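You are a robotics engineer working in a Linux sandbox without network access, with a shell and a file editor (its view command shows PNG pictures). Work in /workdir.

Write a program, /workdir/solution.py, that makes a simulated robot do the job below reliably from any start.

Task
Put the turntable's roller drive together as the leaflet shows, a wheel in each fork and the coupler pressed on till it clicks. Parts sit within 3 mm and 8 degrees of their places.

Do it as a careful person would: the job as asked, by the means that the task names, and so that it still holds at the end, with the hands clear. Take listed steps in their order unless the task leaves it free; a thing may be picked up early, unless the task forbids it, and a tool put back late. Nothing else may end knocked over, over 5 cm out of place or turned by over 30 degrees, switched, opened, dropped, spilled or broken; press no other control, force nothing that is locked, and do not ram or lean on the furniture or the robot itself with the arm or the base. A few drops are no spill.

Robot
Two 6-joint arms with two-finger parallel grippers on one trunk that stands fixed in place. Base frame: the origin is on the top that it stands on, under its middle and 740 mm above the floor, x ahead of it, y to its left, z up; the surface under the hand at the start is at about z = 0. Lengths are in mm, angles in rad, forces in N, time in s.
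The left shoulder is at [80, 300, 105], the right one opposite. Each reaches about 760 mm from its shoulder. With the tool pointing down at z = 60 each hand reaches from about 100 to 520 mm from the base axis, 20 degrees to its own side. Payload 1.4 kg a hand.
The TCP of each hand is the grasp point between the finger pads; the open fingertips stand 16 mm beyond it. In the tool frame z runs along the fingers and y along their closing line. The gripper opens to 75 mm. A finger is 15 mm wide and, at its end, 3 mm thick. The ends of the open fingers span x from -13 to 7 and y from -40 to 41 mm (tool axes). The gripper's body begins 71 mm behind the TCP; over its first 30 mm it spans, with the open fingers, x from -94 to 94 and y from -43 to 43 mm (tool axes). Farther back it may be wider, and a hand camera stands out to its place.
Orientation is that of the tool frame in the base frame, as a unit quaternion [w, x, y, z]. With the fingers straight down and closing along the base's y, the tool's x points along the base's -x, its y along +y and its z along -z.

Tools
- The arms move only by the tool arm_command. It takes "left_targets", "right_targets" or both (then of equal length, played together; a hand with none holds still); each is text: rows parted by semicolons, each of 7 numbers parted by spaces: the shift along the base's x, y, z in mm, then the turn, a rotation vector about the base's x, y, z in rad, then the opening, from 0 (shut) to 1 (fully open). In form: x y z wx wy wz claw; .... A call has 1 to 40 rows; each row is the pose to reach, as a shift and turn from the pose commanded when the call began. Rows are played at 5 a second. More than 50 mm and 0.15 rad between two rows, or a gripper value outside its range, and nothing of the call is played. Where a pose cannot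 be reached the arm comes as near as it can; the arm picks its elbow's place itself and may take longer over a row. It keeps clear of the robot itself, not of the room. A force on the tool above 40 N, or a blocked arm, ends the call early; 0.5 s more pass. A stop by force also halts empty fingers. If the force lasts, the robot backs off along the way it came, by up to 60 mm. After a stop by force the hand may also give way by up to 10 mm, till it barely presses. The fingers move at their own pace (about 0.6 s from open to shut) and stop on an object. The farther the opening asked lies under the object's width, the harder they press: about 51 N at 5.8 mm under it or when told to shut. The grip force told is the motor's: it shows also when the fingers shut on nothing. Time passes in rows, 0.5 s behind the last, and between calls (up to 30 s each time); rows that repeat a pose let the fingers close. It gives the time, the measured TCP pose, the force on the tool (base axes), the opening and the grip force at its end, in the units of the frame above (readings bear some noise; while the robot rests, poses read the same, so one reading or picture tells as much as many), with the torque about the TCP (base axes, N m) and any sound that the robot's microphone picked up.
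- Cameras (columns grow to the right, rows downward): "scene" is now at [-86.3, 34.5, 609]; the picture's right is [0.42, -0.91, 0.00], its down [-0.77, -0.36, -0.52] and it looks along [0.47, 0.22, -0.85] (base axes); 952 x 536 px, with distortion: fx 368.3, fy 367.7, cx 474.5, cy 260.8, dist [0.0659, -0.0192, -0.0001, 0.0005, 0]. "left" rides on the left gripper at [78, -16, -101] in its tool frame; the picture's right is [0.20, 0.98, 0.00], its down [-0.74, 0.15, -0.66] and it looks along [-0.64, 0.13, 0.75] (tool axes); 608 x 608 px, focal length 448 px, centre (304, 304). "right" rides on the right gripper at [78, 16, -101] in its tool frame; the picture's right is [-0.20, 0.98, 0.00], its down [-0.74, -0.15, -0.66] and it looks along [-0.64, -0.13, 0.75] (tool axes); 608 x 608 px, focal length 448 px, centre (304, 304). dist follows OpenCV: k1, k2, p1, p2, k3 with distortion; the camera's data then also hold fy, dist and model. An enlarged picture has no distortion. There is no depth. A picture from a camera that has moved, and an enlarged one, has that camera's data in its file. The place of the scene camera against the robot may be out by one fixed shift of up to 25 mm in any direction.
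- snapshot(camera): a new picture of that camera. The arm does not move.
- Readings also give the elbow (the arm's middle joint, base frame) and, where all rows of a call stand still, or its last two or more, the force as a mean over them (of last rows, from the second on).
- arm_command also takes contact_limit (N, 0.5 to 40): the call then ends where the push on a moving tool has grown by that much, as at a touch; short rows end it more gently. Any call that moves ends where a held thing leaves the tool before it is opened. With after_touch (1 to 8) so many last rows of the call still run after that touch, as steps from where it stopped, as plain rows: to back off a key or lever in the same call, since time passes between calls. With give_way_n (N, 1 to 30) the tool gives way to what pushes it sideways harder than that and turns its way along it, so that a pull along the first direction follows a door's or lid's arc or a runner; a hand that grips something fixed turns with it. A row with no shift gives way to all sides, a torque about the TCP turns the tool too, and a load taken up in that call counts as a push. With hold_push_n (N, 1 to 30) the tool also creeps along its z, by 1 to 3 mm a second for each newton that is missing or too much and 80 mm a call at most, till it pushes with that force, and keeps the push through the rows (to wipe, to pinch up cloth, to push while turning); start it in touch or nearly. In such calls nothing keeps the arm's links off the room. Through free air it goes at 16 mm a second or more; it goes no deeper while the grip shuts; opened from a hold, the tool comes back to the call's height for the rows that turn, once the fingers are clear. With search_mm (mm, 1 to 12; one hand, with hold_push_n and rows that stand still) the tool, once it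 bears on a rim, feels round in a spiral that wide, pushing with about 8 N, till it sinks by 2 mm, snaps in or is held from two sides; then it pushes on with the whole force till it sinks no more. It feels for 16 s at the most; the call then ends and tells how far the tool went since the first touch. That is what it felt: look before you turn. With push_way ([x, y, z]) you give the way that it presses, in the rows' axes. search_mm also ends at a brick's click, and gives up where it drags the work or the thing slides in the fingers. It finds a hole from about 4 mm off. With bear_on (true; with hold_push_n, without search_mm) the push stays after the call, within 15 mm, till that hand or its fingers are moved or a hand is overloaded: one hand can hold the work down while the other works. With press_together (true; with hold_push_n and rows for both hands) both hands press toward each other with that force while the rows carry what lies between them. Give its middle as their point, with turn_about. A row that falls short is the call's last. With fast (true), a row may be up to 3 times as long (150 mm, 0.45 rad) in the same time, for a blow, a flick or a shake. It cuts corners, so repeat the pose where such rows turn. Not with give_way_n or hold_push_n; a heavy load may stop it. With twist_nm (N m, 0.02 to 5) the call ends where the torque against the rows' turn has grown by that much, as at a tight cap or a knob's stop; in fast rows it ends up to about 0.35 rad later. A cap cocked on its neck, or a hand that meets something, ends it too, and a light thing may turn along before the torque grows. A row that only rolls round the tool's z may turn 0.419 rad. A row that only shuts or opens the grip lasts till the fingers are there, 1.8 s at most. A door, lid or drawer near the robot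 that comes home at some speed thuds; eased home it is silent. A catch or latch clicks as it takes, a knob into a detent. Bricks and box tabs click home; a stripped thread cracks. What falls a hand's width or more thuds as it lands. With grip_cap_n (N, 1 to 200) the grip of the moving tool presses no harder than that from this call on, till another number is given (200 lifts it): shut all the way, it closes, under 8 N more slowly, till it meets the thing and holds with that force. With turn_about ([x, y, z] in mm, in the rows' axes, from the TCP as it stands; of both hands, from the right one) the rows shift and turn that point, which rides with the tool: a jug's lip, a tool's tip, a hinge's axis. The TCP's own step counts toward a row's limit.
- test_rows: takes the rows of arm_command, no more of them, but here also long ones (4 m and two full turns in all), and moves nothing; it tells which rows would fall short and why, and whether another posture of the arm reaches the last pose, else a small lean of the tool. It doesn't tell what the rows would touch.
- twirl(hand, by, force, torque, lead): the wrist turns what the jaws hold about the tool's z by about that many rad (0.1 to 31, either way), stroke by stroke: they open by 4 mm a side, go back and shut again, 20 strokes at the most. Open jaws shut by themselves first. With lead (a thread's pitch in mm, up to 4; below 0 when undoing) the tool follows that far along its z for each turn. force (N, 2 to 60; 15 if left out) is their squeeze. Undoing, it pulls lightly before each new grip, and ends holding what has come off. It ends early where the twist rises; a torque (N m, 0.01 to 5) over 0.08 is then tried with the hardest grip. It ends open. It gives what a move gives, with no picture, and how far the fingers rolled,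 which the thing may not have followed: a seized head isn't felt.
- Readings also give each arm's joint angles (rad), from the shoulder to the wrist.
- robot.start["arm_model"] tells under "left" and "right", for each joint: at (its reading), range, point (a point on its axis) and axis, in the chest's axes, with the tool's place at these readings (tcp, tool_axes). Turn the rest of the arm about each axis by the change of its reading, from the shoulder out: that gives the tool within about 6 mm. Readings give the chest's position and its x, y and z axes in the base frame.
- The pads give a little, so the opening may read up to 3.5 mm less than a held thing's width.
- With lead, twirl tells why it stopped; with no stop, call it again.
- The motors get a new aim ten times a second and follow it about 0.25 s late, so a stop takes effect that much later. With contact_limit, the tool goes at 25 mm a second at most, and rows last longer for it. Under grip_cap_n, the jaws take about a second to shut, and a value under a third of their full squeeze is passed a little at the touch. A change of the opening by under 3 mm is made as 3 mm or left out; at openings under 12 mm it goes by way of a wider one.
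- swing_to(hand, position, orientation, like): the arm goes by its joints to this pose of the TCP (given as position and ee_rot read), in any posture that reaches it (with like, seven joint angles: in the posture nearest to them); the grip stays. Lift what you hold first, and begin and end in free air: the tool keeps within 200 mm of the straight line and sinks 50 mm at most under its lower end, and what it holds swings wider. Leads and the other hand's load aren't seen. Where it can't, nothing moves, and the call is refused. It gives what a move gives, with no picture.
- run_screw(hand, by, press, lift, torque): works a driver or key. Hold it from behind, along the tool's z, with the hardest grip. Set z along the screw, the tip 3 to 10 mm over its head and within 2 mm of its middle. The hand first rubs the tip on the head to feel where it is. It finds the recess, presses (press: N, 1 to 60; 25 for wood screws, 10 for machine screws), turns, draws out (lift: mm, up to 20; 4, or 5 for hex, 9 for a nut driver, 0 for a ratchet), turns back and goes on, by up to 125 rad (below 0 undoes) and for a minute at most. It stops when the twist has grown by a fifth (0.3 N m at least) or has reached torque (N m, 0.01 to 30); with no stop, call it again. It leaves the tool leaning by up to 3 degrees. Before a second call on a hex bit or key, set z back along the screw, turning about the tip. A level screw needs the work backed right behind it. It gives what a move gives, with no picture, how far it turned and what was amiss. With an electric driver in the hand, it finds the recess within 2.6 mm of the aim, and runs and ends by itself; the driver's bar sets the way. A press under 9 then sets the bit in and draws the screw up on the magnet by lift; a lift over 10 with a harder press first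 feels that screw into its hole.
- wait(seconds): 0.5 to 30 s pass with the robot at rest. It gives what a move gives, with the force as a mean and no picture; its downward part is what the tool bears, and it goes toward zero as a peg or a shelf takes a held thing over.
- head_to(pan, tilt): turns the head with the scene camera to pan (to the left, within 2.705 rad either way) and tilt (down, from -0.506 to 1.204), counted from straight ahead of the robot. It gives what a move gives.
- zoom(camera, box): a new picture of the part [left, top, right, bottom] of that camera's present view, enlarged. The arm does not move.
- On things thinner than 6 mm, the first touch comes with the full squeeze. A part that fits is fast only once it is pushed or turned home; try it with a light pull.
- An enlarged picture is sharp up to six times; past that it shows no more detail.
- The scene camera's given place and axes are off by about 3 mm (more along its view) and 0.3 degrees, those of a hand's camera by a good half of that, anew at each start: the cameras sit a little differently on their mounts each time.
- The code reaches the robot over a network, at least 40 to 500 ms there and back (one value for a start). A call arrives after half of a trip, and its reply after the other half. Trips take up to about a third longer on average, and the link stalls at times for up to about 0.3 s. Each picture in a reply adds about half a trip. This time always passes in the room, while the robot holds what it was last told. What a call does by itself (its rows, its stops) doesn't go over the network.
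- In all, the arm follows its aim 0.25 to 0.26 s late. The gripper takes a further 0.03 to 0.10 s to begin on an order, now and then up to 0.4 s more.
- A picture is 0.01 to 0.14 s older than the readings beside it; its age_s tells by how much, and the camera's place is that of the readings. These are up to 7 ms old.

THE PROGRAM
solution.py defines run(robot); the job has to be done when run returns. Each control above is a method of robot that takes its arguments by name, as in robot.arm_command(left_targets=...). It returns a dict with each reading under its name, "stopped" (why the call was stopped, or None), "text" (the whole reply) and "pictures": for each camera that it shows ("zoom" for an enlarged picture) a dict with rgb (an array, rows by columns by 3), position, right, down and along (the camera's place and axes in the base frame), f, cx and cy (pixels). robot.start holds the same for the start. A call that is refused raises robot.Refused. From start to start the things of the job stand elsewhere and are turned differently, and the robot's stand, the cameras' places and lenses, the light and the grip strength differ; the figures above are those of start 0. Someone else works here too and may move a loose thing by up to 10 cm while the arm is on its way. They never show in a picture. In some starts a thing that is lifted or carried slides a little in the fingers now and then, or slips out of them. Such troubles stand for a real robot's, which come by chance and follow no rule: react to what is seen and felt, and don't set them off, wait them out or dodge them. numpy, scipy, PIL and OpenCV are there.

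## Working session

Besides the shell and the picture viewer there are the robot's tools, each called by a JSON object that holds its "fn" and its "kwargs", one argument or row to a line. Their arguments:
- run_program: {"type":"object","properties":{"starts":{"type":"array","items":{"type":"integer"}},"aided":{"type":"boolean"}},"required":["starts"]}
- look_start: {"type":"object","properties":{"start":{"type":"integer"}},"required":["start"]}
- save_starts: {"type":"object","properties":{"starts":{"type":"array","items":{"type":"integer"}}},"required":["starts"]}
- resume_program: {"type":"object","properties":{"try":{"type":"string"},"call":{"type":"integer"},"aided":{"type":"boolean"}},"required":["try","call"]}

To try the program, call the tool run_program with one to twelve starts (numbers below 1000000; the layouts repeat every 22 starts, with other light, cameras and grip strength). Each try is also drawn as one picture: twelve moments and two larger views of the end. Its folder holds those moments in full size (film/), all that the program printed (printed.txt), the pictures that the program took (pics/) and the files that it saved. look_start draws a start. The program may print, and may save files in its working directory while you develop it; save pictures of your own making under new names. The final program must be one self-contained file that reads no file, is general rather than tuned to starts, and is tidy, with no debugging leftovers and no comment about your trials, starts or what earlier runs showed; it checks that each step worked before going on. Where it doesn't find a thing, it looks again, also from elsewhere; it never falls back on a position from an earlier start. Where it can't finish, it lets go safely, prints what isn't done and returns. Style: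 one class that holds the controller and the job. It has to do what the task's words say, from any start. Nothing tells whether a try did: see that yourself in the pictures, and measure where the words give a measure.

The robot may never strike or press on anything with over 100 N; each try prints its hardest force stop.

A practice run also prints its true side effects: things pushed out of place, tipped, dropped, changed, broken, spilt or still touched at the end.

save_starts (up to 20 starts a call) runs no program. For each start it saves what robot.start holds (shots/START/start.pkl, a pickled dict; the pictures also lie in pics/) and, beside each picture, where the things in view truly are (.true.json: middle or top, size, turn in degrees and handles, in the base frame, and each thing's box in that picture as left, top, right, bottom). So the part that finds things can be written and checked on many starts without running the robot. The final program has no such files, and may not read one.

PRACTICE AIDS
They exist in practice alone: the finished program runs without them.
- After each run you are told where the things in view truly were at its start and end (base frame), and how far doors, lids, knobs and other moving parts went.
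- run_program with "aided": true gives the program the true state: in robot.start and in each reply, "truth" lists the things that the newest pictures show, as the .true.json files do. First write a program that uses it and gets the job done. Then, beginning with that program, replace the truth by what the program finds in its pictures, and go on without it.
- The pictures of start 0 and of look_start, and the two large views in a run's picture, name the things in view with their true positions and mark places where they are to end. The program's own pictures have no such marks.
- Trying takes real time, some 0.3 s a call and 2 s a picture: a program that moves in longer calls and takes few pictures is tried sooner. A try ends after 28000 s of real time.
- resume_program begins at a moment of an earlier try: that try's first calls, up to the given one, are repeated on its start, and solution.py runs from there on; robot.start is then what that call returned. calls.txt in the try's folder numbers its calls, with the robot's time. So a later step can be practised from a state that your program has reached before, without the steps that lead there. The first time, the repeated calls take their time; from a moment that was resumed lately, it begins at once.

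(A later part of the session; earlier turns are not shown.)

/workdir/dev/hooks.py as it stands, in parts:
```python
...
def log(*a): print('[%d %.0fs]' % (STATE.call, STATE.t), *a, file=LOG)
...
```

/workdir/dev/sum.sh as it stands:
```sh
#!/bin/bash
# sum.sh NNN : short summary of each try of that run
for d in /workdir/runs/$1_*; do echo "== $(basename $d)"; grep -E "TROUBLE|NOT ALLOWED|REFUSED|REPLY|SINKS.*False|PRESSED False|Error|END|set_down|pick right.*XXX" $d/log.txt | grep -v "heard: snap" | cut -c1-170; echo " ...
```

{"fn": "run_program", "kwargs": {
  "starts": [6623,2223,4401,111,6602,6624,2202,4402,6604,6618,6621,6609],
  "aided": true
}}

```text
start 6623: the program ran to its end; ended at 615 s after 387 calls; force stops 0; side effects: none; picture: runs/053_start6623/film.png
truly, at the start (base frame, mm): turntable plinth middle [323.0, 360.0, 30.0], turned -80.0 degrees; roller guide middle [353.0, 619.0, 8.0], turned 25.0 degrees; turntable wheel middle [308.0, 21.0, 11.0], turned 44.0 degrees; turntable wheel middle [206.0, 163.0, 11.0], turned -41.0 degrees; drive coupler middle [394.0, 78.0, 9.0], turned 179.0 degrees; wheel rest middle [232.0, 15.0, 4.0], turned -90.0 degrees
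truly, at the end (base frame, mm): turntable plinth middle [323.0, 360.0, 30.0], turned -80.0 degrees; roller guide middle [339.0, 363.0, 42.0], turned -80.0 degrees; turntable wheel middle [402.0, 374.0, 45.0], turned -170.0 degrees; turntable wheel middle [296.0, 284.0, 45.0], turned -110.0 degrees; turntable wheel middle [271.0, 421.0, 45.0], turned -50.0 degrees; drive coupler middle [323.0, 360.0, 60.0], turned 161.0 degrees; wheel rest middle [232.0, 15.0, 4.0], turned -90.0 degrees; leaflet middle [589.0, 344.0, 133.0], turned -89.0 degrees

start 2223: the program ran to its end; ended at 486 s after 382 calls; force stops 0; side effects: none; picture: runs/053_start2223/film.png
truly, at the start (base frame, mm): turntable plinth middle [323.0, 360.0, 30.0], turned -80.0 degrees; roller guide middle [353.0, 619.0, 8.0], turned 25.0 degrees; turntable wheel middle [308.0, 21.0, 11.0], turned 44.0 degrees; turntable wheel middle [206.0, 163.0, 11.0], turned -41.0 degrees; drive coupler middle [394.0, 78.0, 9.0], turned 179.0 degrees; wheel rest middle [232.0, 15.0, 4.0], turned -90.0 degrees
truly, at the end (base frame, mm): turntable plinth middle [323.0, 360.0, 30.0], turned -80.0 degrees; roller guide middle [339.0, 363.0, 42.0], turned -81.0 degrees; turntable wheel middle [402.0, 374.0, 45.0], turned -170.0 degrees; turntable wheel middle [295.0, 285.0, 45.0], turned -108.0 degrees; turntable wheel middle [272.0, 422.0, 45.0], turned -51.0 degrees; drive coupler middle [323.0, 360.0, 60.0], turned 160.0 degrees; wheel rest middle [232.0, 15.0, 4.0], turned -90.0 degrees; leaflet middle [589.0, 344.0, 133.0], turned -89.0 degrees

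start 4401: the program ran to its end; ended at 533 s after 473 calls; force stops 0; side effects: none; picture: runs/053_start4401/film.png
truly, at the start (base frame, mm): turntable plinth middle [323.0, 360.0, 30.0], turned -80.0 degrees; roller guide middle [353.0, 619.0, 8.0], turned 25.0 degrees; turntable wheel middle [308.0, 21.0, 11.0], turned 44.0 degrees; turntable wheel middle [206.0, 163.0, 11.0], turned -41.0 degrees; drive coupler middle [394.0, 78.0, 9.0], turned 179.0 degrees; wheel rest middle [232.0, 15.0, 4.0], turned -90.0 degrees
truly, at the end (base frame, mm): turntable plinth middle [323.0, 360.0, 30.0], turned -80.0 degrees; roller guide middle [317.0, 345.0, 42.0], turned 161.0 degrees; turntable wheel middle [401.0, 375.0, 45.0], turned 11.0 degrees; turntable wheel middle [296.0, 285.0, 45.0], turned -109.0 degrees; turntable wheel middle [270.0, 421.0, 45.0], turned -49.0 degrees; drive coupler middle [323.0, 360.0, 60.0], turned 161.0 degrees; wheel rest middle [232.0, 15.0, 4.0], turned -90.0 degrees; leaflet middle [589.0, 344.0, 133.0], turned -89.0 degrees
Trying again, as the wheel is no longer where it was seen.

start 111: the program ran to its end; ended at 680 s after 457 calls; force stops 0; side effects: none; picture: runs/053_start111/film.png
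truly, at the start (base frame, mm): turntable plinth middle [323.0, 360.0, 30.0], turned -80.0 degrees; roller guide middle [353.0, 619.0, 8.0], turned 25.0 degrees; turntable wheel middle [308.0, 21.0, 11.0], turned 44.0 degrees; turntable wheel middle [206.0, 163.0, 11.0], turned -41.0 degrees; drive coupler middle [394.0, 78.0, 9.0], turned 179.0 degrees; wheel rest middle [232.0, 15.0, 4.0], turned -90.0 degrees
truly, at the end (base frame, mm): turntable plinth middle [323.0, 360.0, 30.0], turned -80.0 degrees; roller guide middle [339.0, 363.0, 42.0], turned -80.0 degrees; turntable wheel middle [402.0, 373.0, 45.0], turned -170.0 degrees; turntable wheel middle [295.0, 285.0, 45.0], turned -110.0 degrees; turntable wheel middle [272.0, 423.0, 45.0], turned -50.0 degrees; drive coupler middle [323.0, 360.0, 60.0], turned 160.0 degrees; wheel rest middle [232.0, 15.0, 4.0], turned -90.0 degrees; leaflet middle [589.0, 344.0, 133.0], turned -89.0 degrees
Trying again, as the wheel is no longer where it was seen.

start 6602: the program ran to its end; ended at 493 s after 334 calls; force stops 0; side effects: none; picture: runs/053_start6602/film.png
truly, at the start (base frame, mm): turntable plinth middle [265.0, -218.0, 30.0], turned 73.0 degrees; roller guide middle [221.0, 85.0, 8.0], turned -140.0 degrees; turntable wheel middle [362.0, -496.0, 11.0], turned -20.0 degrees; turntable wheel middle [317.0, -509.0, 11.0], turned 63.0 degrees; turntable wheel middle [94.0, -538.0, 11.0], turned 124.0 degrees; drive coupler middle [95.0, -428.0, 9.0], turned -171.0 degrees; wheel rest middle [232.0, -485.0, 4.0], turned -90.0 degrees; leaflet middle [575.0, -94.0, 133.0], turned -81.0 degrees
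truly, at the end (base frame, mm): turntable plinth middle [265.0, -218.0, 30.0], turned 73.0 degrees; roller guide middle [253.0, -229.0, 42.0], turned 131.0 degrees; turntable wheel middle [204.0, -271.0, 45.0], turned 41.0 degrees; turntable wheel middle [250.0, -139.0, 45.0], turned 101.0 degrees; turntable wheel middle [341.0, -245.0, 45.0], turned 161.0 degrees; drive coupler middle [265.0, -218.0, 60.0], turned -107.0 degrees; wheel rest middle [232.0, -485.0, 4.0], turned -90.0 degrees

start 6624: the program ran to its end; ended at 492 s after 347 calls; force stops 0; side effects: none; picture: runs/053_start6624/film.png
truly, at the start (base frame, mm): turntable plinth middle [265.0, -218.0, 30.0], turned 73.0 degrees; roller guide middle [221.0, 85.0, 8.0], turned -140.0 degrees; turntable wheel middle [362.0, -496.0, 11.0], turned -20.0 degrees; turntable wheel middle [317.0, -509.0, 11.0], turned 63.0 degrees; turntable wheel middle [94.0, -538.0, 11.0], turned 124.0 degrees; drive coupler middle [95.0, -428.0, 9.0], turned -171.0 degrees; wheel rest middle [232.0, -485.0, 4.0], turned -90.0 degrees; leaflet middle [575.0, -94.0, 133.0], turned -81.0 degrees
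truly, at the end (base frame, mm): turntable plinth middle [265.0, -218.0, 30.0], turned 73.0 degrees; roller guide middle [253.0, -230.0, 42.0], turned 135.0 degrees; turntable wheel middle [244.0, -140.0, 45.0], turned 105.0 degrees; turntable wheel middle [208.0, -274.0, 45.0], turned 44.0 degrees; turntable wheel middle [343.0, -239.0, 45.0], turned 165.0 degrees; drive coupler middle [265.0, -218.0, 60.0], turned -108.0 degrees; wheel rest middle [232.0, -485.0, 4.0], turned -90.0 degrees
Trying again, as the wheel is no longer where it was seen.
Trying again, as the right arm has no clear posture for its next step.

start 2202: the program ran to its end; ended at 451 s after 411 calls; force stops 0; side effects: none; picture: runs/053_start2202/film.png
truly, at the start (base frame, mm): turntable plinth middle [265.0, -218.0, 30.0], turned 73.0 degrees; roller guide middle [221.0, 85.0, 8.0], turned -140.0 degrees; turntable wheel middle [362.0, -496.0, 11.0], turned -20.0 degrees; turntable wheel middle [317.0, -509.0, 11.0], turned 63.0 degrees; turntable wheel middle [94.0, -538.0, 11.0], turned 124.0 degrees; drive coupler middle [95.0, -428.0, 9.0], turned -171.0 degrees; wheel rest middle [232.0, -485.0, 4.0], turned -90.0 degrees; leaflet middle [575.0, -94.0, 133.0], turned -81.0 degrees
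truly, at the end (base frame, mm): turntable plinth middle [265.0, -218.0, 30.0], turned 73.0 degrees; roller guide middle [254.0, -229.0, 42.0], turned 133.0 degrees; turntable wheel middle [248.0, -140.0, 45.0], turned -77.0 degrees; turntable wheel middle [207.0, -272.0, 45.0], turned -137.0 degrees; turntable wheel middle [342.0, -241.0, 45.0], turned 163.0 degrees; drive coupler middle [265.0, -218.0, 60.0], turned -108.0 degrees; wheel rest middle [232.0, -485.0, 4.0], turned -90.0 degrees
Trying again, as the wheel slipped out of the fingers.

start 4402: the program ran to its end; ended at 352 s after 293 calls; force stops 0; side effects: none; picture: runs/053_start4402/film.png
truly, at the start (base frame, mm): turntable plinth middle [265.0, -218.0, 30.0], turned 73.0 degrees; roller guide middle [221.0, 85.0, 8.0], turned -140.0 degrees; turntable wheel middle [362.0, -496.0, 11.0], turned -20.0 degrees; turntable wheel middle [317.0, -509.0, 11.0], turned 63.0 degrees; turntable wheel middle [94.0, -538.0, 11.0], turned 124.0 degrees; wheel rest middle [232.0, -485.0, 4.0], turned -90.0 degrees; leaflet middle [575.0, -94.0, 133.0], turned -81.0 degrees
truly, at the end (base frame, mm): turntable plinth middle [283.0, -255.0, 30.0], turned 72.0 degrees; roller guide middle [271.0, -266.0, 42.0], turned 131.0 degrees; turntable wheel middle [268.0, -177.0, 45.0], turned 101.0 degrees; turntable wheel middle [223.0, -308.0, 45.0], turned 41.0 degrees; turntable wheel middle [359.0, -281.0, 45.0], turned 161.0 degrees; drive coupler middle [283.0, -255.0, 60.0], turned -107.0 degrees; wheel rest middle [232.0, -485.0, 4.0], turned -90.0 degrees
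Trying again, as the plinth has been moved.

start 6604: the program ran to its end; ended at 404 s after 326 calls; force stops 0; side effects: none; picture: runs/053_start6604/film.png
truly, at the start (base frame, mm): turntable plinth middle [295.0, 224.0, 30.0], turned -91.0 degrees; roller guide middle [124.0, 484.0, 8.0], turned 60.0 degrees; turntable wheel middle [103.0, 102.0, 11.0], turned 63.0 degrees; turntable wheel middle [164.0, 70.0, 11.0], turned 124.0 degrees; turntable wheel middle [435.0, 77.0, 11.0], turned -61.0 degrees; drive coupler middle [434.0, -180.0, 9.0], turned 116.0 degrees; leaflet middle [596.0, 154.0, 133.0], turned -89.0 degrees; wheel rest middle [232.0, -85.0, 4.0], turned -90.0 degrees
truly, at the end (base frame, mm): turntable plinth middle [295.0, 224.0, 30.0], turned -91.0 degrees; roller guide middle [312.0, 223.0, 42.0], turned -92.0 degrees; turntable wheel middle [375.0, 221.0, 45.0], turned 178.0 degrees; turntable wheel middle [253.0, 155.0, 45.0], turned 58.0 degrees; turntable wheel middle [258.0, 295.0, 45.0], turned -62.0 degrees; drive coupler middle [295.0, 224.0, 60.0], turned 149.0 degrees; wheel rest middle [232.0, -85.0, 4.0], turned -90.0 degrees

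start 6618: the program ran to its end; ended at 533 s after 378 calls; force stops 0; side effects: none; picture: runs/053_start6618/film.png
truly, at the start (base frame, mm): turntable plinth middle [263.0, 278.0, 30.0], turned -106.0 degrees; roller guide middle [161.0, 532.0, 8.0], turned -80.0 degrees; turntable wheel middle [354.0, 19.0, 11.0], turned 38.0 degrees; turntable wheel middle [36.0, 95.0, 11.0], turned 64.0 degrees; turntable wheel middle [326.0, 100.0, 11.0], turned 100.0 degrees; drive coupler middle [103.0, 55.0, 9.0], turned 110.0 degrees; leaflet middle [532.0, 319.0, 133.0], turned -86.0 degrees; wheel rest middle [182.0, -35.0, 4.0], turned -90.0 degrees
truly, at the end (base frame, mm): turntable plinth middle [263.0, 278.0, 30.0], turned -106.0 degrees; roller guide middle [252.0, 266.0, 42.0], turned 135.0 degrees; turntable wheel middle [341.0, 256.0, 45.0], turned -15.0 degrees; turntable wheel middle [243.0, 355.0, 45.0], turned -75.0 degrees; turntable wheel middle [207.0, 221.0, 45.0], turned -135.0 degrees; drive coupler middle [263.0, 278.0, 60.0], turned 133.0 degrees; wheel rest middle [182.0, -35.0, 4.0], turned -90.0 degrees; leaflet middle [532.0, 319.0, 133.0], turned -86.0 degrees

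start 6621: the program ran to its end; ended at 513 s after 411 calls; force stops 0; side effects: none; picture: runs/053_start6621/film.png
truly, at the start (base frame, mm): turntable plinth middle [289.0, 331.0, 30.0], turned 92.0 degrees; roller guide middle [310.0, 643.0, 8.0], turned 97.0 degrees; turntable wheel middle [163.0, -15.0, 11.0], turned -128.0 degrees; turntable wheel middle [52.0, 158.0, 11.0], turned -38.0 degrees; turntable wheel middle [310.0, 166.0, 11.0], turned -76.0 degrees; drive coupler middle [136.0, 114.0, 9.0], turned 156.0 degrees; leaflet middle [554.0, 338.0, 133.0], turned -97.0 degrees; wheel rest middle [232.0, 15.0, 4.0], turned -90.0 degrees
truly, at the end (base frame, mm): turntable plinth middle [289.0, 331.0, 30.0], turned 92.0 degrees; roller guide middle [282.0, 317.0, 42.0], turned 153.0 degrees; turntable wheel middle [369.0, 335.0, 45.0], turned 3.0 degrees; turntable wheel middle [246.0, 398.0, 45.0], turned -57.0 degrees; turntable wheel middle [252.0, 261.0, 45.0], turned 63.0 degrees; drive coupler middle [289.0, 331.0, 60.0], turned 153.0 degrees; wheel rest middle [232.0, 15.0, 4.0], turned -90.0 degrees; leaflet middle [554.0, 338.0, 133.0], turned -97.0 degrees
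Trying again, as the left arm has no clear posture for its next step.

start 6609: the program ran to its end; ended at 498 s after 480 calls; force stops 0; side effects: none; picture: runs/053_start6609/film.png
truly, at the start (base frame, mm): turntable plinth middle [332.0, 201.0, 30.0], turned -97.0 degrees; roller guide middle [263.0, 525.0, 8.0], turned 59.0 degrees; turntable wheel middle [80.0, 146.0, 11.0], turned 11.0 degrees; turntable wheel middle [141.0, 8.0, 11.0], turned 12.0 degrees; turntable wheel middle [430.0, -50.0, 11.0], turned 177.0 degrees; drive coupler middle [105.0, 81.0, 9.0], turned -34.0 degrees; leaflet middle [587.0, 248.0, 133.0], turned -86.0 degrees; wheel rest middle [232.0, -85.0, 4.0], turned -90.0 degrees
truly, at the end (base frame, mm): turntable plinth middle [332.0, 201.0, 30.0], turned -97.0 degrees; roller guide middle [326.0, 217.0, 42.0], turned 21.0 degrees; turntable wheel middle [283.0, 140.0, 45.0], turned 51.0 degrees; turntable wheel middle [303.0, 276.0, 45.0], turned -69.0 degrees; turntable wheel middle [411.0, 190.0, 45.0], turned 171.0 degrees; drive coupler middle [332.0, 201.0, 60.0], turned 23.0 degrees; wheel rest middle [232.0, -85.0, 4.0], turned -90.0 degrees; leaflet middle [587.0, 248.0, 133.0], turned -86.0 degrees
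```

```bash
cd /workdir; dev/sum.sh 053 | grep -v "NOT ALLOWED" | cut -c1-220; for d in runs/053_*; do echo $d $(grep -c "NOT ALLOWED" $d/log.txt); done; . dev/env; python dev/measure.py 053 2>&1 | tail -20
```

```text
== 053_start111
[222 342s] !! TROUBLE in pick the wheel is no longer where it was seen
[291 433s] set_down left
[457 680s] END real 1498 s, cpu 124
   seated: 7 looks: 6 eases: 29 last: [452 668s]    TRUTH pli[323, 360, 30]-80/0 gui[339, 363, 42]-80/0 whe[402, 373, 45]-170/3 whe[295, 285, 45]-110/20 whe[272, 423, 45]-50/0 cou[323, 360, 60]160/0
== 053_start2202
[184 194s]    REPLY arm_command stopped in row 4 (right hand): the held thing left the tool; the commanded pose is now the measured one ['stopped in row 4 (right hand): t
[185 196s] !! TROUBLE in follow the wheel slipped out of the fingers
[221 208s] TROUBLE NOT SEATED wheel 1 guide h-0.6
[225 214s] TROUBLE NOT SEATED wheel 1 guide h-0.7
[411 451s] END real 1107 s, cpu 77
   seated: 9 looks: 2 eases: 28 last: [406 441s]    TRUTH pli[265, -218, 30]73/0 gui[254, -229, 42]133/0 whe[248, -140, 45]-77/0 whe[207, -272, 45]-137/0 cou[265, -218, 60]-108/0
== 053_start2223
[231 280s] set_down left
[382 486s] END real 1175 s, cpu 95
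   seated: 7 looks: 5 eases: 25 last: [377 476s]    TRUTH pli[323, 360, 30]-80/0 gui[339, 363, 42]-81/0 whe[402, 374, 45]-170/0 whe[295, 285, 45]-108/18 whe[272, 422, 45]-51/0 cou[323, 360, 60]160/0
== 053_start4401
[249 274s] !! TROUBLE in pick the wheel is no longer where it was seen
[300 324s] set_down left
[473 533s] END real 1337 s, cpu 115
   seated: 7 looks: 5 eases: 30 last: [468 524s]    TRUTH pli[323, 360, 30]-80/0 gui[317, 345, 42]161/0 whe[401, 375, 45]11/0 whe[296, 285, 45]-109/18 whe[270, 421, 45]-49/0 cou[323, 360, 60]161/0
== 053_start4402
[17 25s] !! TROUBLE in find the plinth has been moved
[293 352s] END real 837 s, cpu 48
   seated: 7 looks: 5 eases: 19 last: [288 342s]    TRUTH pli[283, -255, 30]72/0 gui[271, -266, 42]131/0 whe[268, -177, 45]101/0 whe[223, -308, 45]41/11 whe[359, -281, 45]161/0 cou[283, -255, 60]-107/0
== 053_start6602
[253 361s] set_down right
[334 493s] END real 1101 s, cpu 71
   seated: 7 looks: 2 eases: 24 last: [329 482s]    TRUTH pli[265, -218, 30]73/0 gui[253, -229, 42]131/0 whe[204, -271, 45]41/0 whe[250, -139, 45]101/18 whe[341, -245, 45]161/0 cou[265, -218, 60]-107/0
== 053_start6604
[251 299s] set_down right
[326 404s] END real 935 s, cpu 64
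   seated: 7 looks: 2 eases: 26 last: [321 392s]    TRUTH pli[295, 224, 30]-91/0 gui[312, 223, 42]-92/0 whe[375, 221, 45]178/19 whe[253, 155, 45]58/1 whe[258, 295, 45]-62/0 cou[295, 224, 60]149/0
== 053_start6609
[480 498s] END real 1252 s, cpu 71
   seated: 7 looks: 3 eases: 30 last: [475 486s]    TRUTH pli[332, 201, 30]-97/0 gui[326, 217, 42]21/0 whe[283, 140, 45]51/54 whe[303, 276, 45]-69/12 cou[332, 201, 60]23/0
== 053_start6618
[142 211s] set_down right
[378 533s] END real 1102 s, cpu 71
   seated: 7 looks: 2 eases: 23 last: [373 522s]    TRUTH pli[263, 278, 30]-106/0 gui[252, 266, 42]135/0 whe[341, 256, 45]-15/36 whe[243, 355, 45]-75/20 whe[207, 221, 45]-135/0 cou[263, 278, 60]133/0
== 053_start6621
[31 38s] !! TROUBLE in visit the left arm has no clear posture for its next step
[213 182s] !! TROUBLE in visit the left arm has no clear posture for its next step
[241 265s] set_down right
[411 513s] END real 1147 s, cpu 101
   seated: 7 looks: 3 eases: 20 last: [406 502s]    TRUTH pli[289, 331, 30]92/0 gui[282, 317, 42]153/0 whe[369, 335, 45]3/0 whe[246, 398, 45]-57/18 whe[252, 261, 45]63/3 cou[289, 331, 60]153/0
== 053_start6623
[230 349s] set_down left
[387 615s] END real 1331 s, cpu 96
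   seated: 7 looks: 5 eases: 24 last: [382 603s]    TRUTH pli[323, 360, 30]-80/0 gui[339, 363, 42]-80/0 whe[402, 374, 45]-170/0 whe[296, 284, 45]-110/18 whe[271, 421, 45]-50/0 cou[323, 360, 60]161/0
== 053_start6624
[66 99s] !! TROUBLE in pick the wheel is no longer where it was seen
[199 268s] !! TROUBLE in visit the right arm has no clear posture for its next step
[200 270s] set_down right
[217 297s] TROUBLE NOT SEATED wheel 2 guide h2.2
[221 304s] TROUBLE NOT SEATED wheel 2 guide h2.4
[347 492s] END real 1027 s, cpu 64
   seated: 9 looks: 4 eases: 23 last: [342 481s]    TRUTH pli[265, -218, 30]73/0 gui[253, -230, 42]135/0 whe[244, -140, 45]105/0 whe[208, -274, 45]44/29 whe[343, -239, 45]165/0 cou[265, -218, 60]-108/0
runs/053_start111 0
runs/053_start2202 52
runs/053_start2223 0
runs/053_start4401 31
runs/053_start4402 15
runs/053_start6602 4
runs/053_start6604 0
runs/053_start6609 155
runs/053_start6618 50
runs/053_start6621 85
runs/053_start6623 0
runs/053_start6624 1
24 worst: wheel off fork mm, wheel deg, guide deg, coupler mm, coupler deg [1.7 1.  2.  0.  1. ]
```

```bash
cd /workdir && . dev/env && python - <<'E'
import re,glob
# largest forces read in follow/ease lines per try
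for d in sorted(glob.glob('runs/053_*')):
    out=[]
    for l in open(d+'/log.txt'):
        m=re.search(r'F \[([-\d.]+), ([-\d.]+), ([-\d.]+)\]',l)
        if m:
            f=[float(x) for x in m.groups()]; n=sum(x*x for x in f)**.5
            if n>8: out.append((l.split(']')[0][1:],l.split()[2],f))
    print(d,out[:8])
E
```

```text
runs/053_start111 []
runs/053_start2202 []
runs/053_start2223 []
runs/053_start4401 []
runs/053_start4402 []
runs/053_start6602 []
runs/053_start6604 []
runs/053_start6609 []
runs/053_start6618 []
runs/053_start6621 []
runs/053_start6623 []
runs/053_start6624 []
```

```bash
cd /workdir && for x in "111 212 230" "4401 236 255" "6624 56 72"; do set -- $x; echo "=== $1"; awk -v a=$2 -v b=$3 '{n=substr($1,2)+0} n>=a && n<=b' runs/053_start$1/log.txt | grep -v "NOT ALLOWED" | cut -c1-210; done
```

```text
=== 111
[212 322s]    TRUTH pli[323, 360, 30]-80/0 gui[338, 364, 42]-79/0 whe[401, 376, 45]-169/1 whe[269, 421, 45]-48/0 cou[394, 78, 9]179/0
[213 322s]    fit wheel 0.63 [266.64 425.53  44.27] h129.9 t[-0.34 -0.97] moved [ 1.62 -4.7  -3.71] [  0.99  -0.25 -10.14]
[213 322s]    fit wheel 0.64 [266.62 425.57  44.3 ] h129.8 t[-2.81 -3.11] moved [-1.36  2.79  2.28] [  3.36  -2.53 -10.17]
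[213 322s]    REC wheel 0.64 [267. 426.  44.]
[214 322s]    fit wheel 0.62 [266.59 425.48  44.28] h129.8 t[-0.07 -0.83] moved [ 1.56 -4.69 -3.78] [  0.83   0.   -10.16]
[214 322s]    fit wheel 0.63 [266.63 425.41  44.23] h129.9 t[5.44 3.96] moved [-2.06  7.75  5.34] [-3.48  5.79  9.95]
[214 322s]    REC wheel 0.63 [267. 425.  44.]
[215 322s]    REC wheel 0.00 [316. 550.  99.]
[216 322s]    fit wheel 0.54 [352.25 514.75  26.72] h-33.7 t[33.08  9.69] moved [-11.75  11.    15.72] [-18.63  32.34 -26.29]
[216 322s]    fit wheel 0.64 [175.7  656.68 212.54] h54.6 t[55.33 -3.28] moved [-165.98  154.93  199.24] [ 15.32  23.36 -23.62]
[216 322s]    fit wheel 0.84 [341.28 504.92  16.63] h-74.9 t[-16.89 -46.03] moved [-6.59 -1.57  0.04] [ -0.19 -17.17  -9.16]
[216 322s]    REC wheel 0.84 [341. 505.  17.]
[216 322s] park right
[216 322s]    bother left 164.2
[216 322s]    bother right inf
[216 322s] pick left wheel  
[217 329s] grip left 35 -> 35.0 0.0
[220 342s]    follow l [343.44 500.58  62.01] err [-3.07  0.25  1.79] dq [ -6. -13.  10.  -1.   0.  -3.] F [-0.7, -0.9, 0.7] w 35.0
[220 342s]    visit left lean 8 q [-0.66  0.31  1.66  1.12  1.71  1.17]
[221 342s]    TRUTH pli[323, 360, 30]-80/0 gui[338, 364, 42]-79/0 whe[401, 376, 45]-169/1 whe[269, 421, 45]-48/0 cou[394, 78, 9]179/0
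[222 342s]    REC wheel 0.22 [359. 493.  41.]
[222 342s] !! TROUBLE in pick the wheel is no longer where it was seen
[222 342s] withdraw
[223 345s]    follow l [343.3  499.78  96.11] err [-0.14 -0.8  -2.44] dq [ 2.  3.  6. -4.  1.  2.] F [0.6, 0.0, -1.3] w 35.0
[223 345s] fetch wheel 
[223 345s] find wheel
[224 345s]    TRUTH pli[323, 360, 30]-80/0 gui[338, 364, 42]-79/0 whe[401, 376, 45]-169/1 whe[269, 421, 45]-48/0 cou[394, 78, 9]179/0
[225 345s]    fit wheel 0.36 [246.03 435.67  11.21] h108.8 t[2.51 4.61] moved [-24.97   4.67 -33.79] [-4.41  2.86  8.72]
[225 345s]    REC wheel 0.32 [246. 436.  11.]
[226 345s]    fit wheel 0.35 [ 13.16 676.09  35.35] h-91.6 t[  1.6  -47.47] moved [ 44.97 -33.15  20.24] [-0.04  1.63  0.83]
[226 345s]    fit wheel 0.36 [ 12.15 677.23  34.99] h-93.5 t[ -4.34 -48.49] moved [ 52.33 -39.02  23.29] [ 2.15 -0.81 -4.65]
[226 345s]    fit wheel 0.37 [ 13.48 676.21  35.28] h-91.6 t[ -2.4  -47.43] moved [ 57.48 -42.79  25.27] [-0.03 -0.62 -2.47]
[226 345s]    REC wheel 0.37 [ 13. 676.  35.]
[227 345s]    fit wheel 0.41 [390.37 821.23  13.42] h50.6 t[ 6.84 23.97] moved [-0.78 -9.55  4.52] [-25.21   5.49  -7.17]
[227 345s]    fit wheel 0.55 [386.46 790.48  20.16] h70.1 t[ -6.75 -10.18] moved [  0.56 -17.8   11.27] [ 10.84  -5.87 -10.16]
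[227 345s]    fit wheel 0.59 [387.55 803.62  15.38] h70.5 t[  2.84 -13.09] moved [  0.6  -15.98  10.7 ] [12.97  3.87 -8.72]
[227 345s]    fit wheel 0.61 [386.57 800.94  14.71] h70.4 t[-6.15 -9.28] moved [  0.52 -11.87   7.92] [ 9.85 -5.38 -9.79]
[227 345s]    fit wheel 0.66 [388.84 821.32   8.45] h133.1 t[-29.17  41.56] moved [ -1.11 -11.78   4.77] [-7.13 -0.71  6.98]
[227 345s]    REC wheel 0.45 [391. 801.  12.]
[228 345s]    fit wheel 0.54 [395.5  817.15  22.96] h25.3 t[18.87 15.91] moved [ 2.04 -8.19  5.8 ] [-21.64  14.18 -32.71]
[228 345s]    fit wheel 0.55 [394.47 830.1   16.05] h70.7 t[  8.02 -15.8 ] moved [  0.69 -16.56  11.22] [15.48  9.25 -7.82]
[228 345s]    fit wheel 0.64 [393.87 806.37  27.98] h71.6 t[ 13.41 -15.56] moved [  0.98 -18.28  12.87] [15.1  14.61 -6.52]
[228 345s]    fit wheel 0.69 [391.76 835.76   6.96] h125.7 t[-33.92  35.63] moved [-1.85 -7.85  1.07] [-0.48 -4.64 11.41]
[228 345s]    REC wheel 0.43 [394. 788.  23.]
[229 345s]    fit wheel 0.58 [394.75 824.71  19.85] h72.4 t[-6.41 -6.59] moved [ -1.26 -18.7    6.89] [ 5.91 -7.11 12.12]
[229 345s]    fit wheel 0.59 [394.86 818.94  23.28] h75.2 t[ 0.8  -5.49] moved [ -1.44 -16.02   6.4 ] [ 5.46  1.03 -4.72]
[229 345s]    fit wheel 0.66 [395.12 823.52  21.29] h74.5 t[-3.06 -6.47] moved [ -1.41 -16.04   6.38] [ 6.63 -2.75 -5.6 ]
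[229 345s]    REC wheel 0.43 [399. 849.   2.]
[229 345s] park right 15
=== 4401
[238 259s]    follow l [258.36 610.8  121.95] err [-1.15  0.31  3.45] dq [ -3.  -0. -13.  15.   0.  -7.] F [-1.6, -2.0, -1.1] w 31.9
[238 259s]    visit left lean 0 q [-0.88  0.35  1.38  1.41  1.57 -1.67]
[239 259s]    TRUTH pli[323, 360, 30]-80/0 gui[317, 345, 42]160/0 whe[401, 376, 45]11/0 whe[270, 421, 45]-49/0 cou[394, 78, 9]179/0
[240 259s]    REC wheel 0.00 [268. 496. 124.]
[241 259s]    fit wheel 0.64 [268.25 426.12  43.68] h129.5 t[0.36 0.27] moved [-3.   10.62  8.34] [-0.24  0.38  9.53]
[241 259s]    fit wheel 0.64 [268.25 426.12  43.69] h129.5 t[-0.2 -0.2] moved [-0.83  2.54  1.9 ] [ 0.18 -0.21  9.53]
[241 259s]    REC wheel 0.64 [268. 426.  44.]
[242 259s]    fit wheel 0.36 [707.93 644.56   4.87] h170.9 t[-52.91   0.38] moved [ 4.08  0.88 -0.98] [  2.94 -11.44  -2.01]
[242 259s]    REC wheel 0.29 [708. 645.   5.]
[243 259s]    REC wheel 0.23 [409. 489.  25.]
[244 259s]    fit wheel 0.52 [364.73 509.44  15.45] h-61.8 t[ 37.68 -23.56] moved [-7.33 11.45 14.81] [  5.58  52.24 -48.3 ]
[244 259s]    fit wheel 0.54 [202.1  652.11 214.56] h58.8 t[55.75 -6.65] moved [-155.9   149.11  204.56] [ 17.19  26.37 -26.68]
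[244 259s]    fit wheel 0.55 [201.4  652.77 215.46] h58.7 t[55.77 -5.05] moved [-153.91  147.35  202.01] [ 16.6   25.82 -25.12]
[244 259s]    fit wheel 0.63 [366.53 501.82   7.51] h-122.5 t[-22.93 -30.88] moved [-20.53   2.33   7.87] [-14.06   2.17 -34.4 ]
[244 259s]    REC wheel 0.63 [367. 502.   8.]
[244 259s] park right
[244 259s]    bother left 188.5
[244 259s]    bother right inf
[244 259s] pick left wheel  
[245 265s] grip left 35 -> 34.8 0.0
[247 274s]    follow l [363.14 503.7   61.34] err [-0.68 -0.5   0.28] dq [-1. -3.  3. -0. -4. -9.] F [-0.1, 0.0, 0.7] w 34.8
[247 274s]    visit left lean 11 q [-0.71  0.38  1.58  1.04  1.44  0.49]
[248 274s]    TRUTH pli[323, 360, 30]-80/0 gui[317, 345, 42]160/0 whe[401, 376, 45]11/0 whe[270, 421, 45]-49/0 cou[394, 78, 9]179/0
[249 274s]    REC wheel 0.00 [355. 480.  71.]
[249 274s] !! TROUBLE in pick the wheel is no longer where it was seen
[249 274s] withdraw
[250 276s]    follow l [361.23 502.41  96.91] err [-1.9  -1.28 -1.76] dq [ 0. -6. 15. -6.  2.  2.] F [-0.1, -0.8, -1.1] w 34.8
[250 276s] fetch wheel 
[250 276s] find wheel
[251 276s]    TRUTH pli[323, 360, 30]-80/0 gui[317, 345, 42]160/0 whe[401, 376, 45]11/0 whe[270, 421, 45]-49/0 cou[394, 78, 9]179/0
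[252 276s]    fit wheel 0.52 [503.7  838.24  11.48] h18.6 t[ 13.49 -13.16] moved [  2.07 -13.23   6.61] [13.08 14.06 -2.71]
[252 276s]    fit wheel 0.52 [499.76 834.63  13.34] h14.6 t[ 11.07 -13.69] moved [  1.51 -12.69   6.43] [13.27 12.02 -6.39]
[252 276s]    fit wheel 0.57 [504.04 828.87  16.18] h19.1 t[ 9.51 -6.69] moved [  2.41 -14.29   7.22] [ 6.61  9.66 -1.47]
[252 276s]    fit wheel 0.60 [504.61 841.52   9.71] h125.1 t[-8.47 20.38] moved [-6.39 -5.8   2.8 ] [-21.23  -7.93   4.11]
[252 276s]    REC wheel 0.39 [505. 819.  17.]
[253 276s]    fit wheel 0.37 [600.1  710.95  16.98] h46.3 t[ 7.59 13.57] moved [-5.6  -4.4  -0.39] [-13.27   8.5    6.77]
[253 276s]    fit wheel 0.62 [618.24 728.09  10.86] h43.4 t[-0.23 -0.18] moved [-8.81 -8.07  6.23] [ 0.17 -0.23  3.44]
[253 276s]    fit wheel 0.65 [612.49 722.36  15.61] h42.1 t[33.95 26.5 ] moved [-8.01 -7.89  5.61] [ 5.84 -4.83  9.62]
[253 276s]    REC wheel 0.41 [601. 706.  15.]
[254 276s]    fit wheel 0.31 [707.65 712.22  20.13] h83.0 t[5.58 1.18] moved [-13.4   -5.5    7.24] [-1.04  5.62  2.88]
[254 276s]    fit wheel 0.37 [719.51 719.1   13.87] h93.7 t[-17.13  -4.61] moved [-1.54  1.38  0.98] [  5.73 -17.11  -6.84]
[254 276s]    REC wheel 0.33 [722. 728.   6.]
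[255 276s]    fit wheel 0.56 [596.88 709.42  15.53] h36.1 t[-14.62  -5.9 ] moved [-11.86 -11.47   9.02] [  6.55 -14.57  -4.43]
[255 276s]    fit wheel 0.60 [596.97 711.05  10.16] h36.0 t[-18.77   1.36] moved [-12.53 -11.35   3.65] [ -3.77 -18.85  14.23]
[255 276s]    REC wheel 0.42 [596. 701.  18.]
[255 276s] park right 15
=== 6624
[57 87s]    TRUTH pli[265, -218, 30]73/0 gui[254, -229, 42]132/0 whe[362, -496, 11]-20/0 whe[317, -509, 11]63/0 whe[94, -538, 11]124/0 cou[95, -428, 9]-171/0
[57 87s]    fit plinth 0.79 [ 259.48 -211.54   33.56] h-17.2 t[0.11 0.08] moved [ 0.11 -1.13 -0.67] [-0.    0.02  1.05]
[58 87s]    fit wheel 0.27 [ 236.46 -129.87   42.85] h7.4 t[30.69  4.01] moved [-9.93  3.5  10.49] [-2.13 32.65  7.21]
[58 87s]    REC wheel 0.27 [ 236. -130.   43.]
[59 87s]    fit wheel 0.33 [ 130.28 -217.76   32.1 ] h162.3 t[-23.52   6.94] moved [ 5.67 -2.16 -4.11] [ -7.7  -24.15   2.42]
[59 87s]    REC wheel 0.33 [ 130. -218.   32.]
[60 87s]    fit wheel 0.94 [  89.07 -533.87    8.21] h123.9 t[ 2.07 -0.31] moved [-2.42  6.92  8.24] [0.38 2.06 3.93]
[60 87s]    REC wheel 0.94 [  89. -534.    8.]
[60 87s] park left
[60 87s]    bother left inf
[60 87s]    bother right 0.5
[60 87s] pick right wheel  
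[61 93s] grip right 35 -> 34.6 0.0
[63 99s]    follow r [  89.33 -532.45   61.6 ] err [ 1.18 -1.08  0.5 ] dq [ 4. -6.  3. -7.  1.  2.] F [0.1, -0.1, 0.8] w 34.6
[63 99s]    visit right lean 1 q [-1.37  0.04  1.99  1.12  1.58 -0.39]
[64 99s]    TRUTH pli[265, -218, 30]73/0 gui[254, -229, 42]132/0 whe[362, -496, 11]-20/0 whe[317, -509, 11]63/0 whe[40, -465, 11]125/0 cou[95, -428, 9]-171/0
[65 99s]    fit wheel 0.44 [ 102.82 -474.03  138.86] h175.0 t[-2.74 -1.62] moved [-110.11   33.1   124.23] [ 1.26 -2.94 15.04]
[65 99s]    fit wheel 0.48 [  93.81 -471.91  148.8 ] h171.5 t[ -6.46 -11.64] moved [-115.78   35.86  130.54] [11.02 -7.73 11.99]
[65 99s]    fit wheel 0.49 [  95.12 -472.21  147.35] h171.4 t[ -6.17 -11.44] moved [-111.15   33.18  125.46] [10.85 -7.39 11.83]
[65 99s]    REC wheel 0.00 [  95. -472.  147.]
[66 99s]    REC wheel 0.00 [  95. -546.    2.]
[66 99s] !! TROUBLE in pick the wheel is no longer where it was seen
[66 99s] withdraw
[67 103s]    follow r [  89.45 -531.78   97.62] err [ 0.13  0.67 -0.89] dq [-0. -3.  6. -4. -1.  2.] F [0.4, -0.4, -0.6] w 34.6
[67 103s] fetch wheel 
[67 103s] find wheel
[68 103s]    TRUTH pli[265, -218, 30]73/0 gui[254, -229, 42]132/0 whe[362, -496, 11]-20/0 whe[317, -509, 11]63/0 whe[40, -465, 11]125/0 cou[95, -428, 9]-171/0
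[69 103s]    fit wheel 0.42 [ 291.48 -632.93   36.88] h152.5 t[ 3.97 -3.58] moved [-27.35  18.69  20.56] [ 3.31  4.21 -7.56]
[69 103s]    fit wheel 0.53 [ 308.78 -646.27   19.54] h151.5 t[  3.3  -21.56] moved [-13.51   7.78   5.87] [ 21.74   5.43 -10.52]
[69 103s]    fit wheel 0.53 [ 317.04 -646.87   11.08] h-112.9 t[ 0.48 20.02] moved [-17.58  16.96   8.06] [ -13.99  -19.57 -110.29]
[69 103s]    fit wheel 0.56 [ 314.59 -645.52   11.75] h-112.5 t[-1.75 19.93] moved [-13.11  13.42   3.41] [ -11.81  -20.87 -109.61]
[69 103s]    fit wheel 0.57 [ 306.3  -642.62   10.28] h67.5 t[24.71  8.77] moved [-8.07 12.21  7.27] [ 1.24 27.88 43.3 ]
[69 103s]    fit wheel 0.67 [ 292.67 -638.25   21.51] h28.7 t[15.05  9.51] moved [-14.78  11.69  13.17] [-8.47 16.02  8.84]
[69 103s]    REC wheel 0.41 [ 300. -638.   16.]
[70 103s]    fit wheel 0.44 [ 124.53 -470.26  137.47] h170.0 t[ 1.01 -3.23] moved [-102.19   17.67  138.46] [ 3.42  0.15 29.91]
[70 103s]    fit wheel 0.53 [  98.4  -467.49  172.94] h177.6 t[ 1.24 -2.5 ] moved [-125.33   22.38  169.93] [ 2.82  0.37 37.55]
[70 103s]    fit wheel 0.53 [ 103.05 -468.13  166.7 ] h177.5 t[  1.66 -11.53] moved [-117.69   21.43  159.7 ] [11.74 -2.17 37.19]
[70 103s]    REC wheel 0.00 [  98. -467.  173.]
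[71 103s]    REC wheel 0.25 [ 191. -503.   27.]
[72 103s]    fit wheel 0.68 [ 291.36 -633.3    36.22] h158.4 t[-4.14 -3.2 ] moved [-30.88  20.76  22.62] [ 3.26 -4.11 -1.48]
[72 103s]    fit wheel 0.76 [ 323.63 -654.04   17.5 ] h13.5 t[ 20.17 -12.73] moved [-5.87  4.71  6.5 ] [15.04 19.51 10.58]
[72 103s]    fit wheel 0.78 [ 305.77 -642.6    27.34] h-51.2 t[ 42.43 -24.69] moved [-21.48  15.4   17.33] [-6.68  7.28 -6.2 ]
[72 103s]    REC wheel 0.23 [ 306. -643.   27.]
[72 103s] park left 15
```

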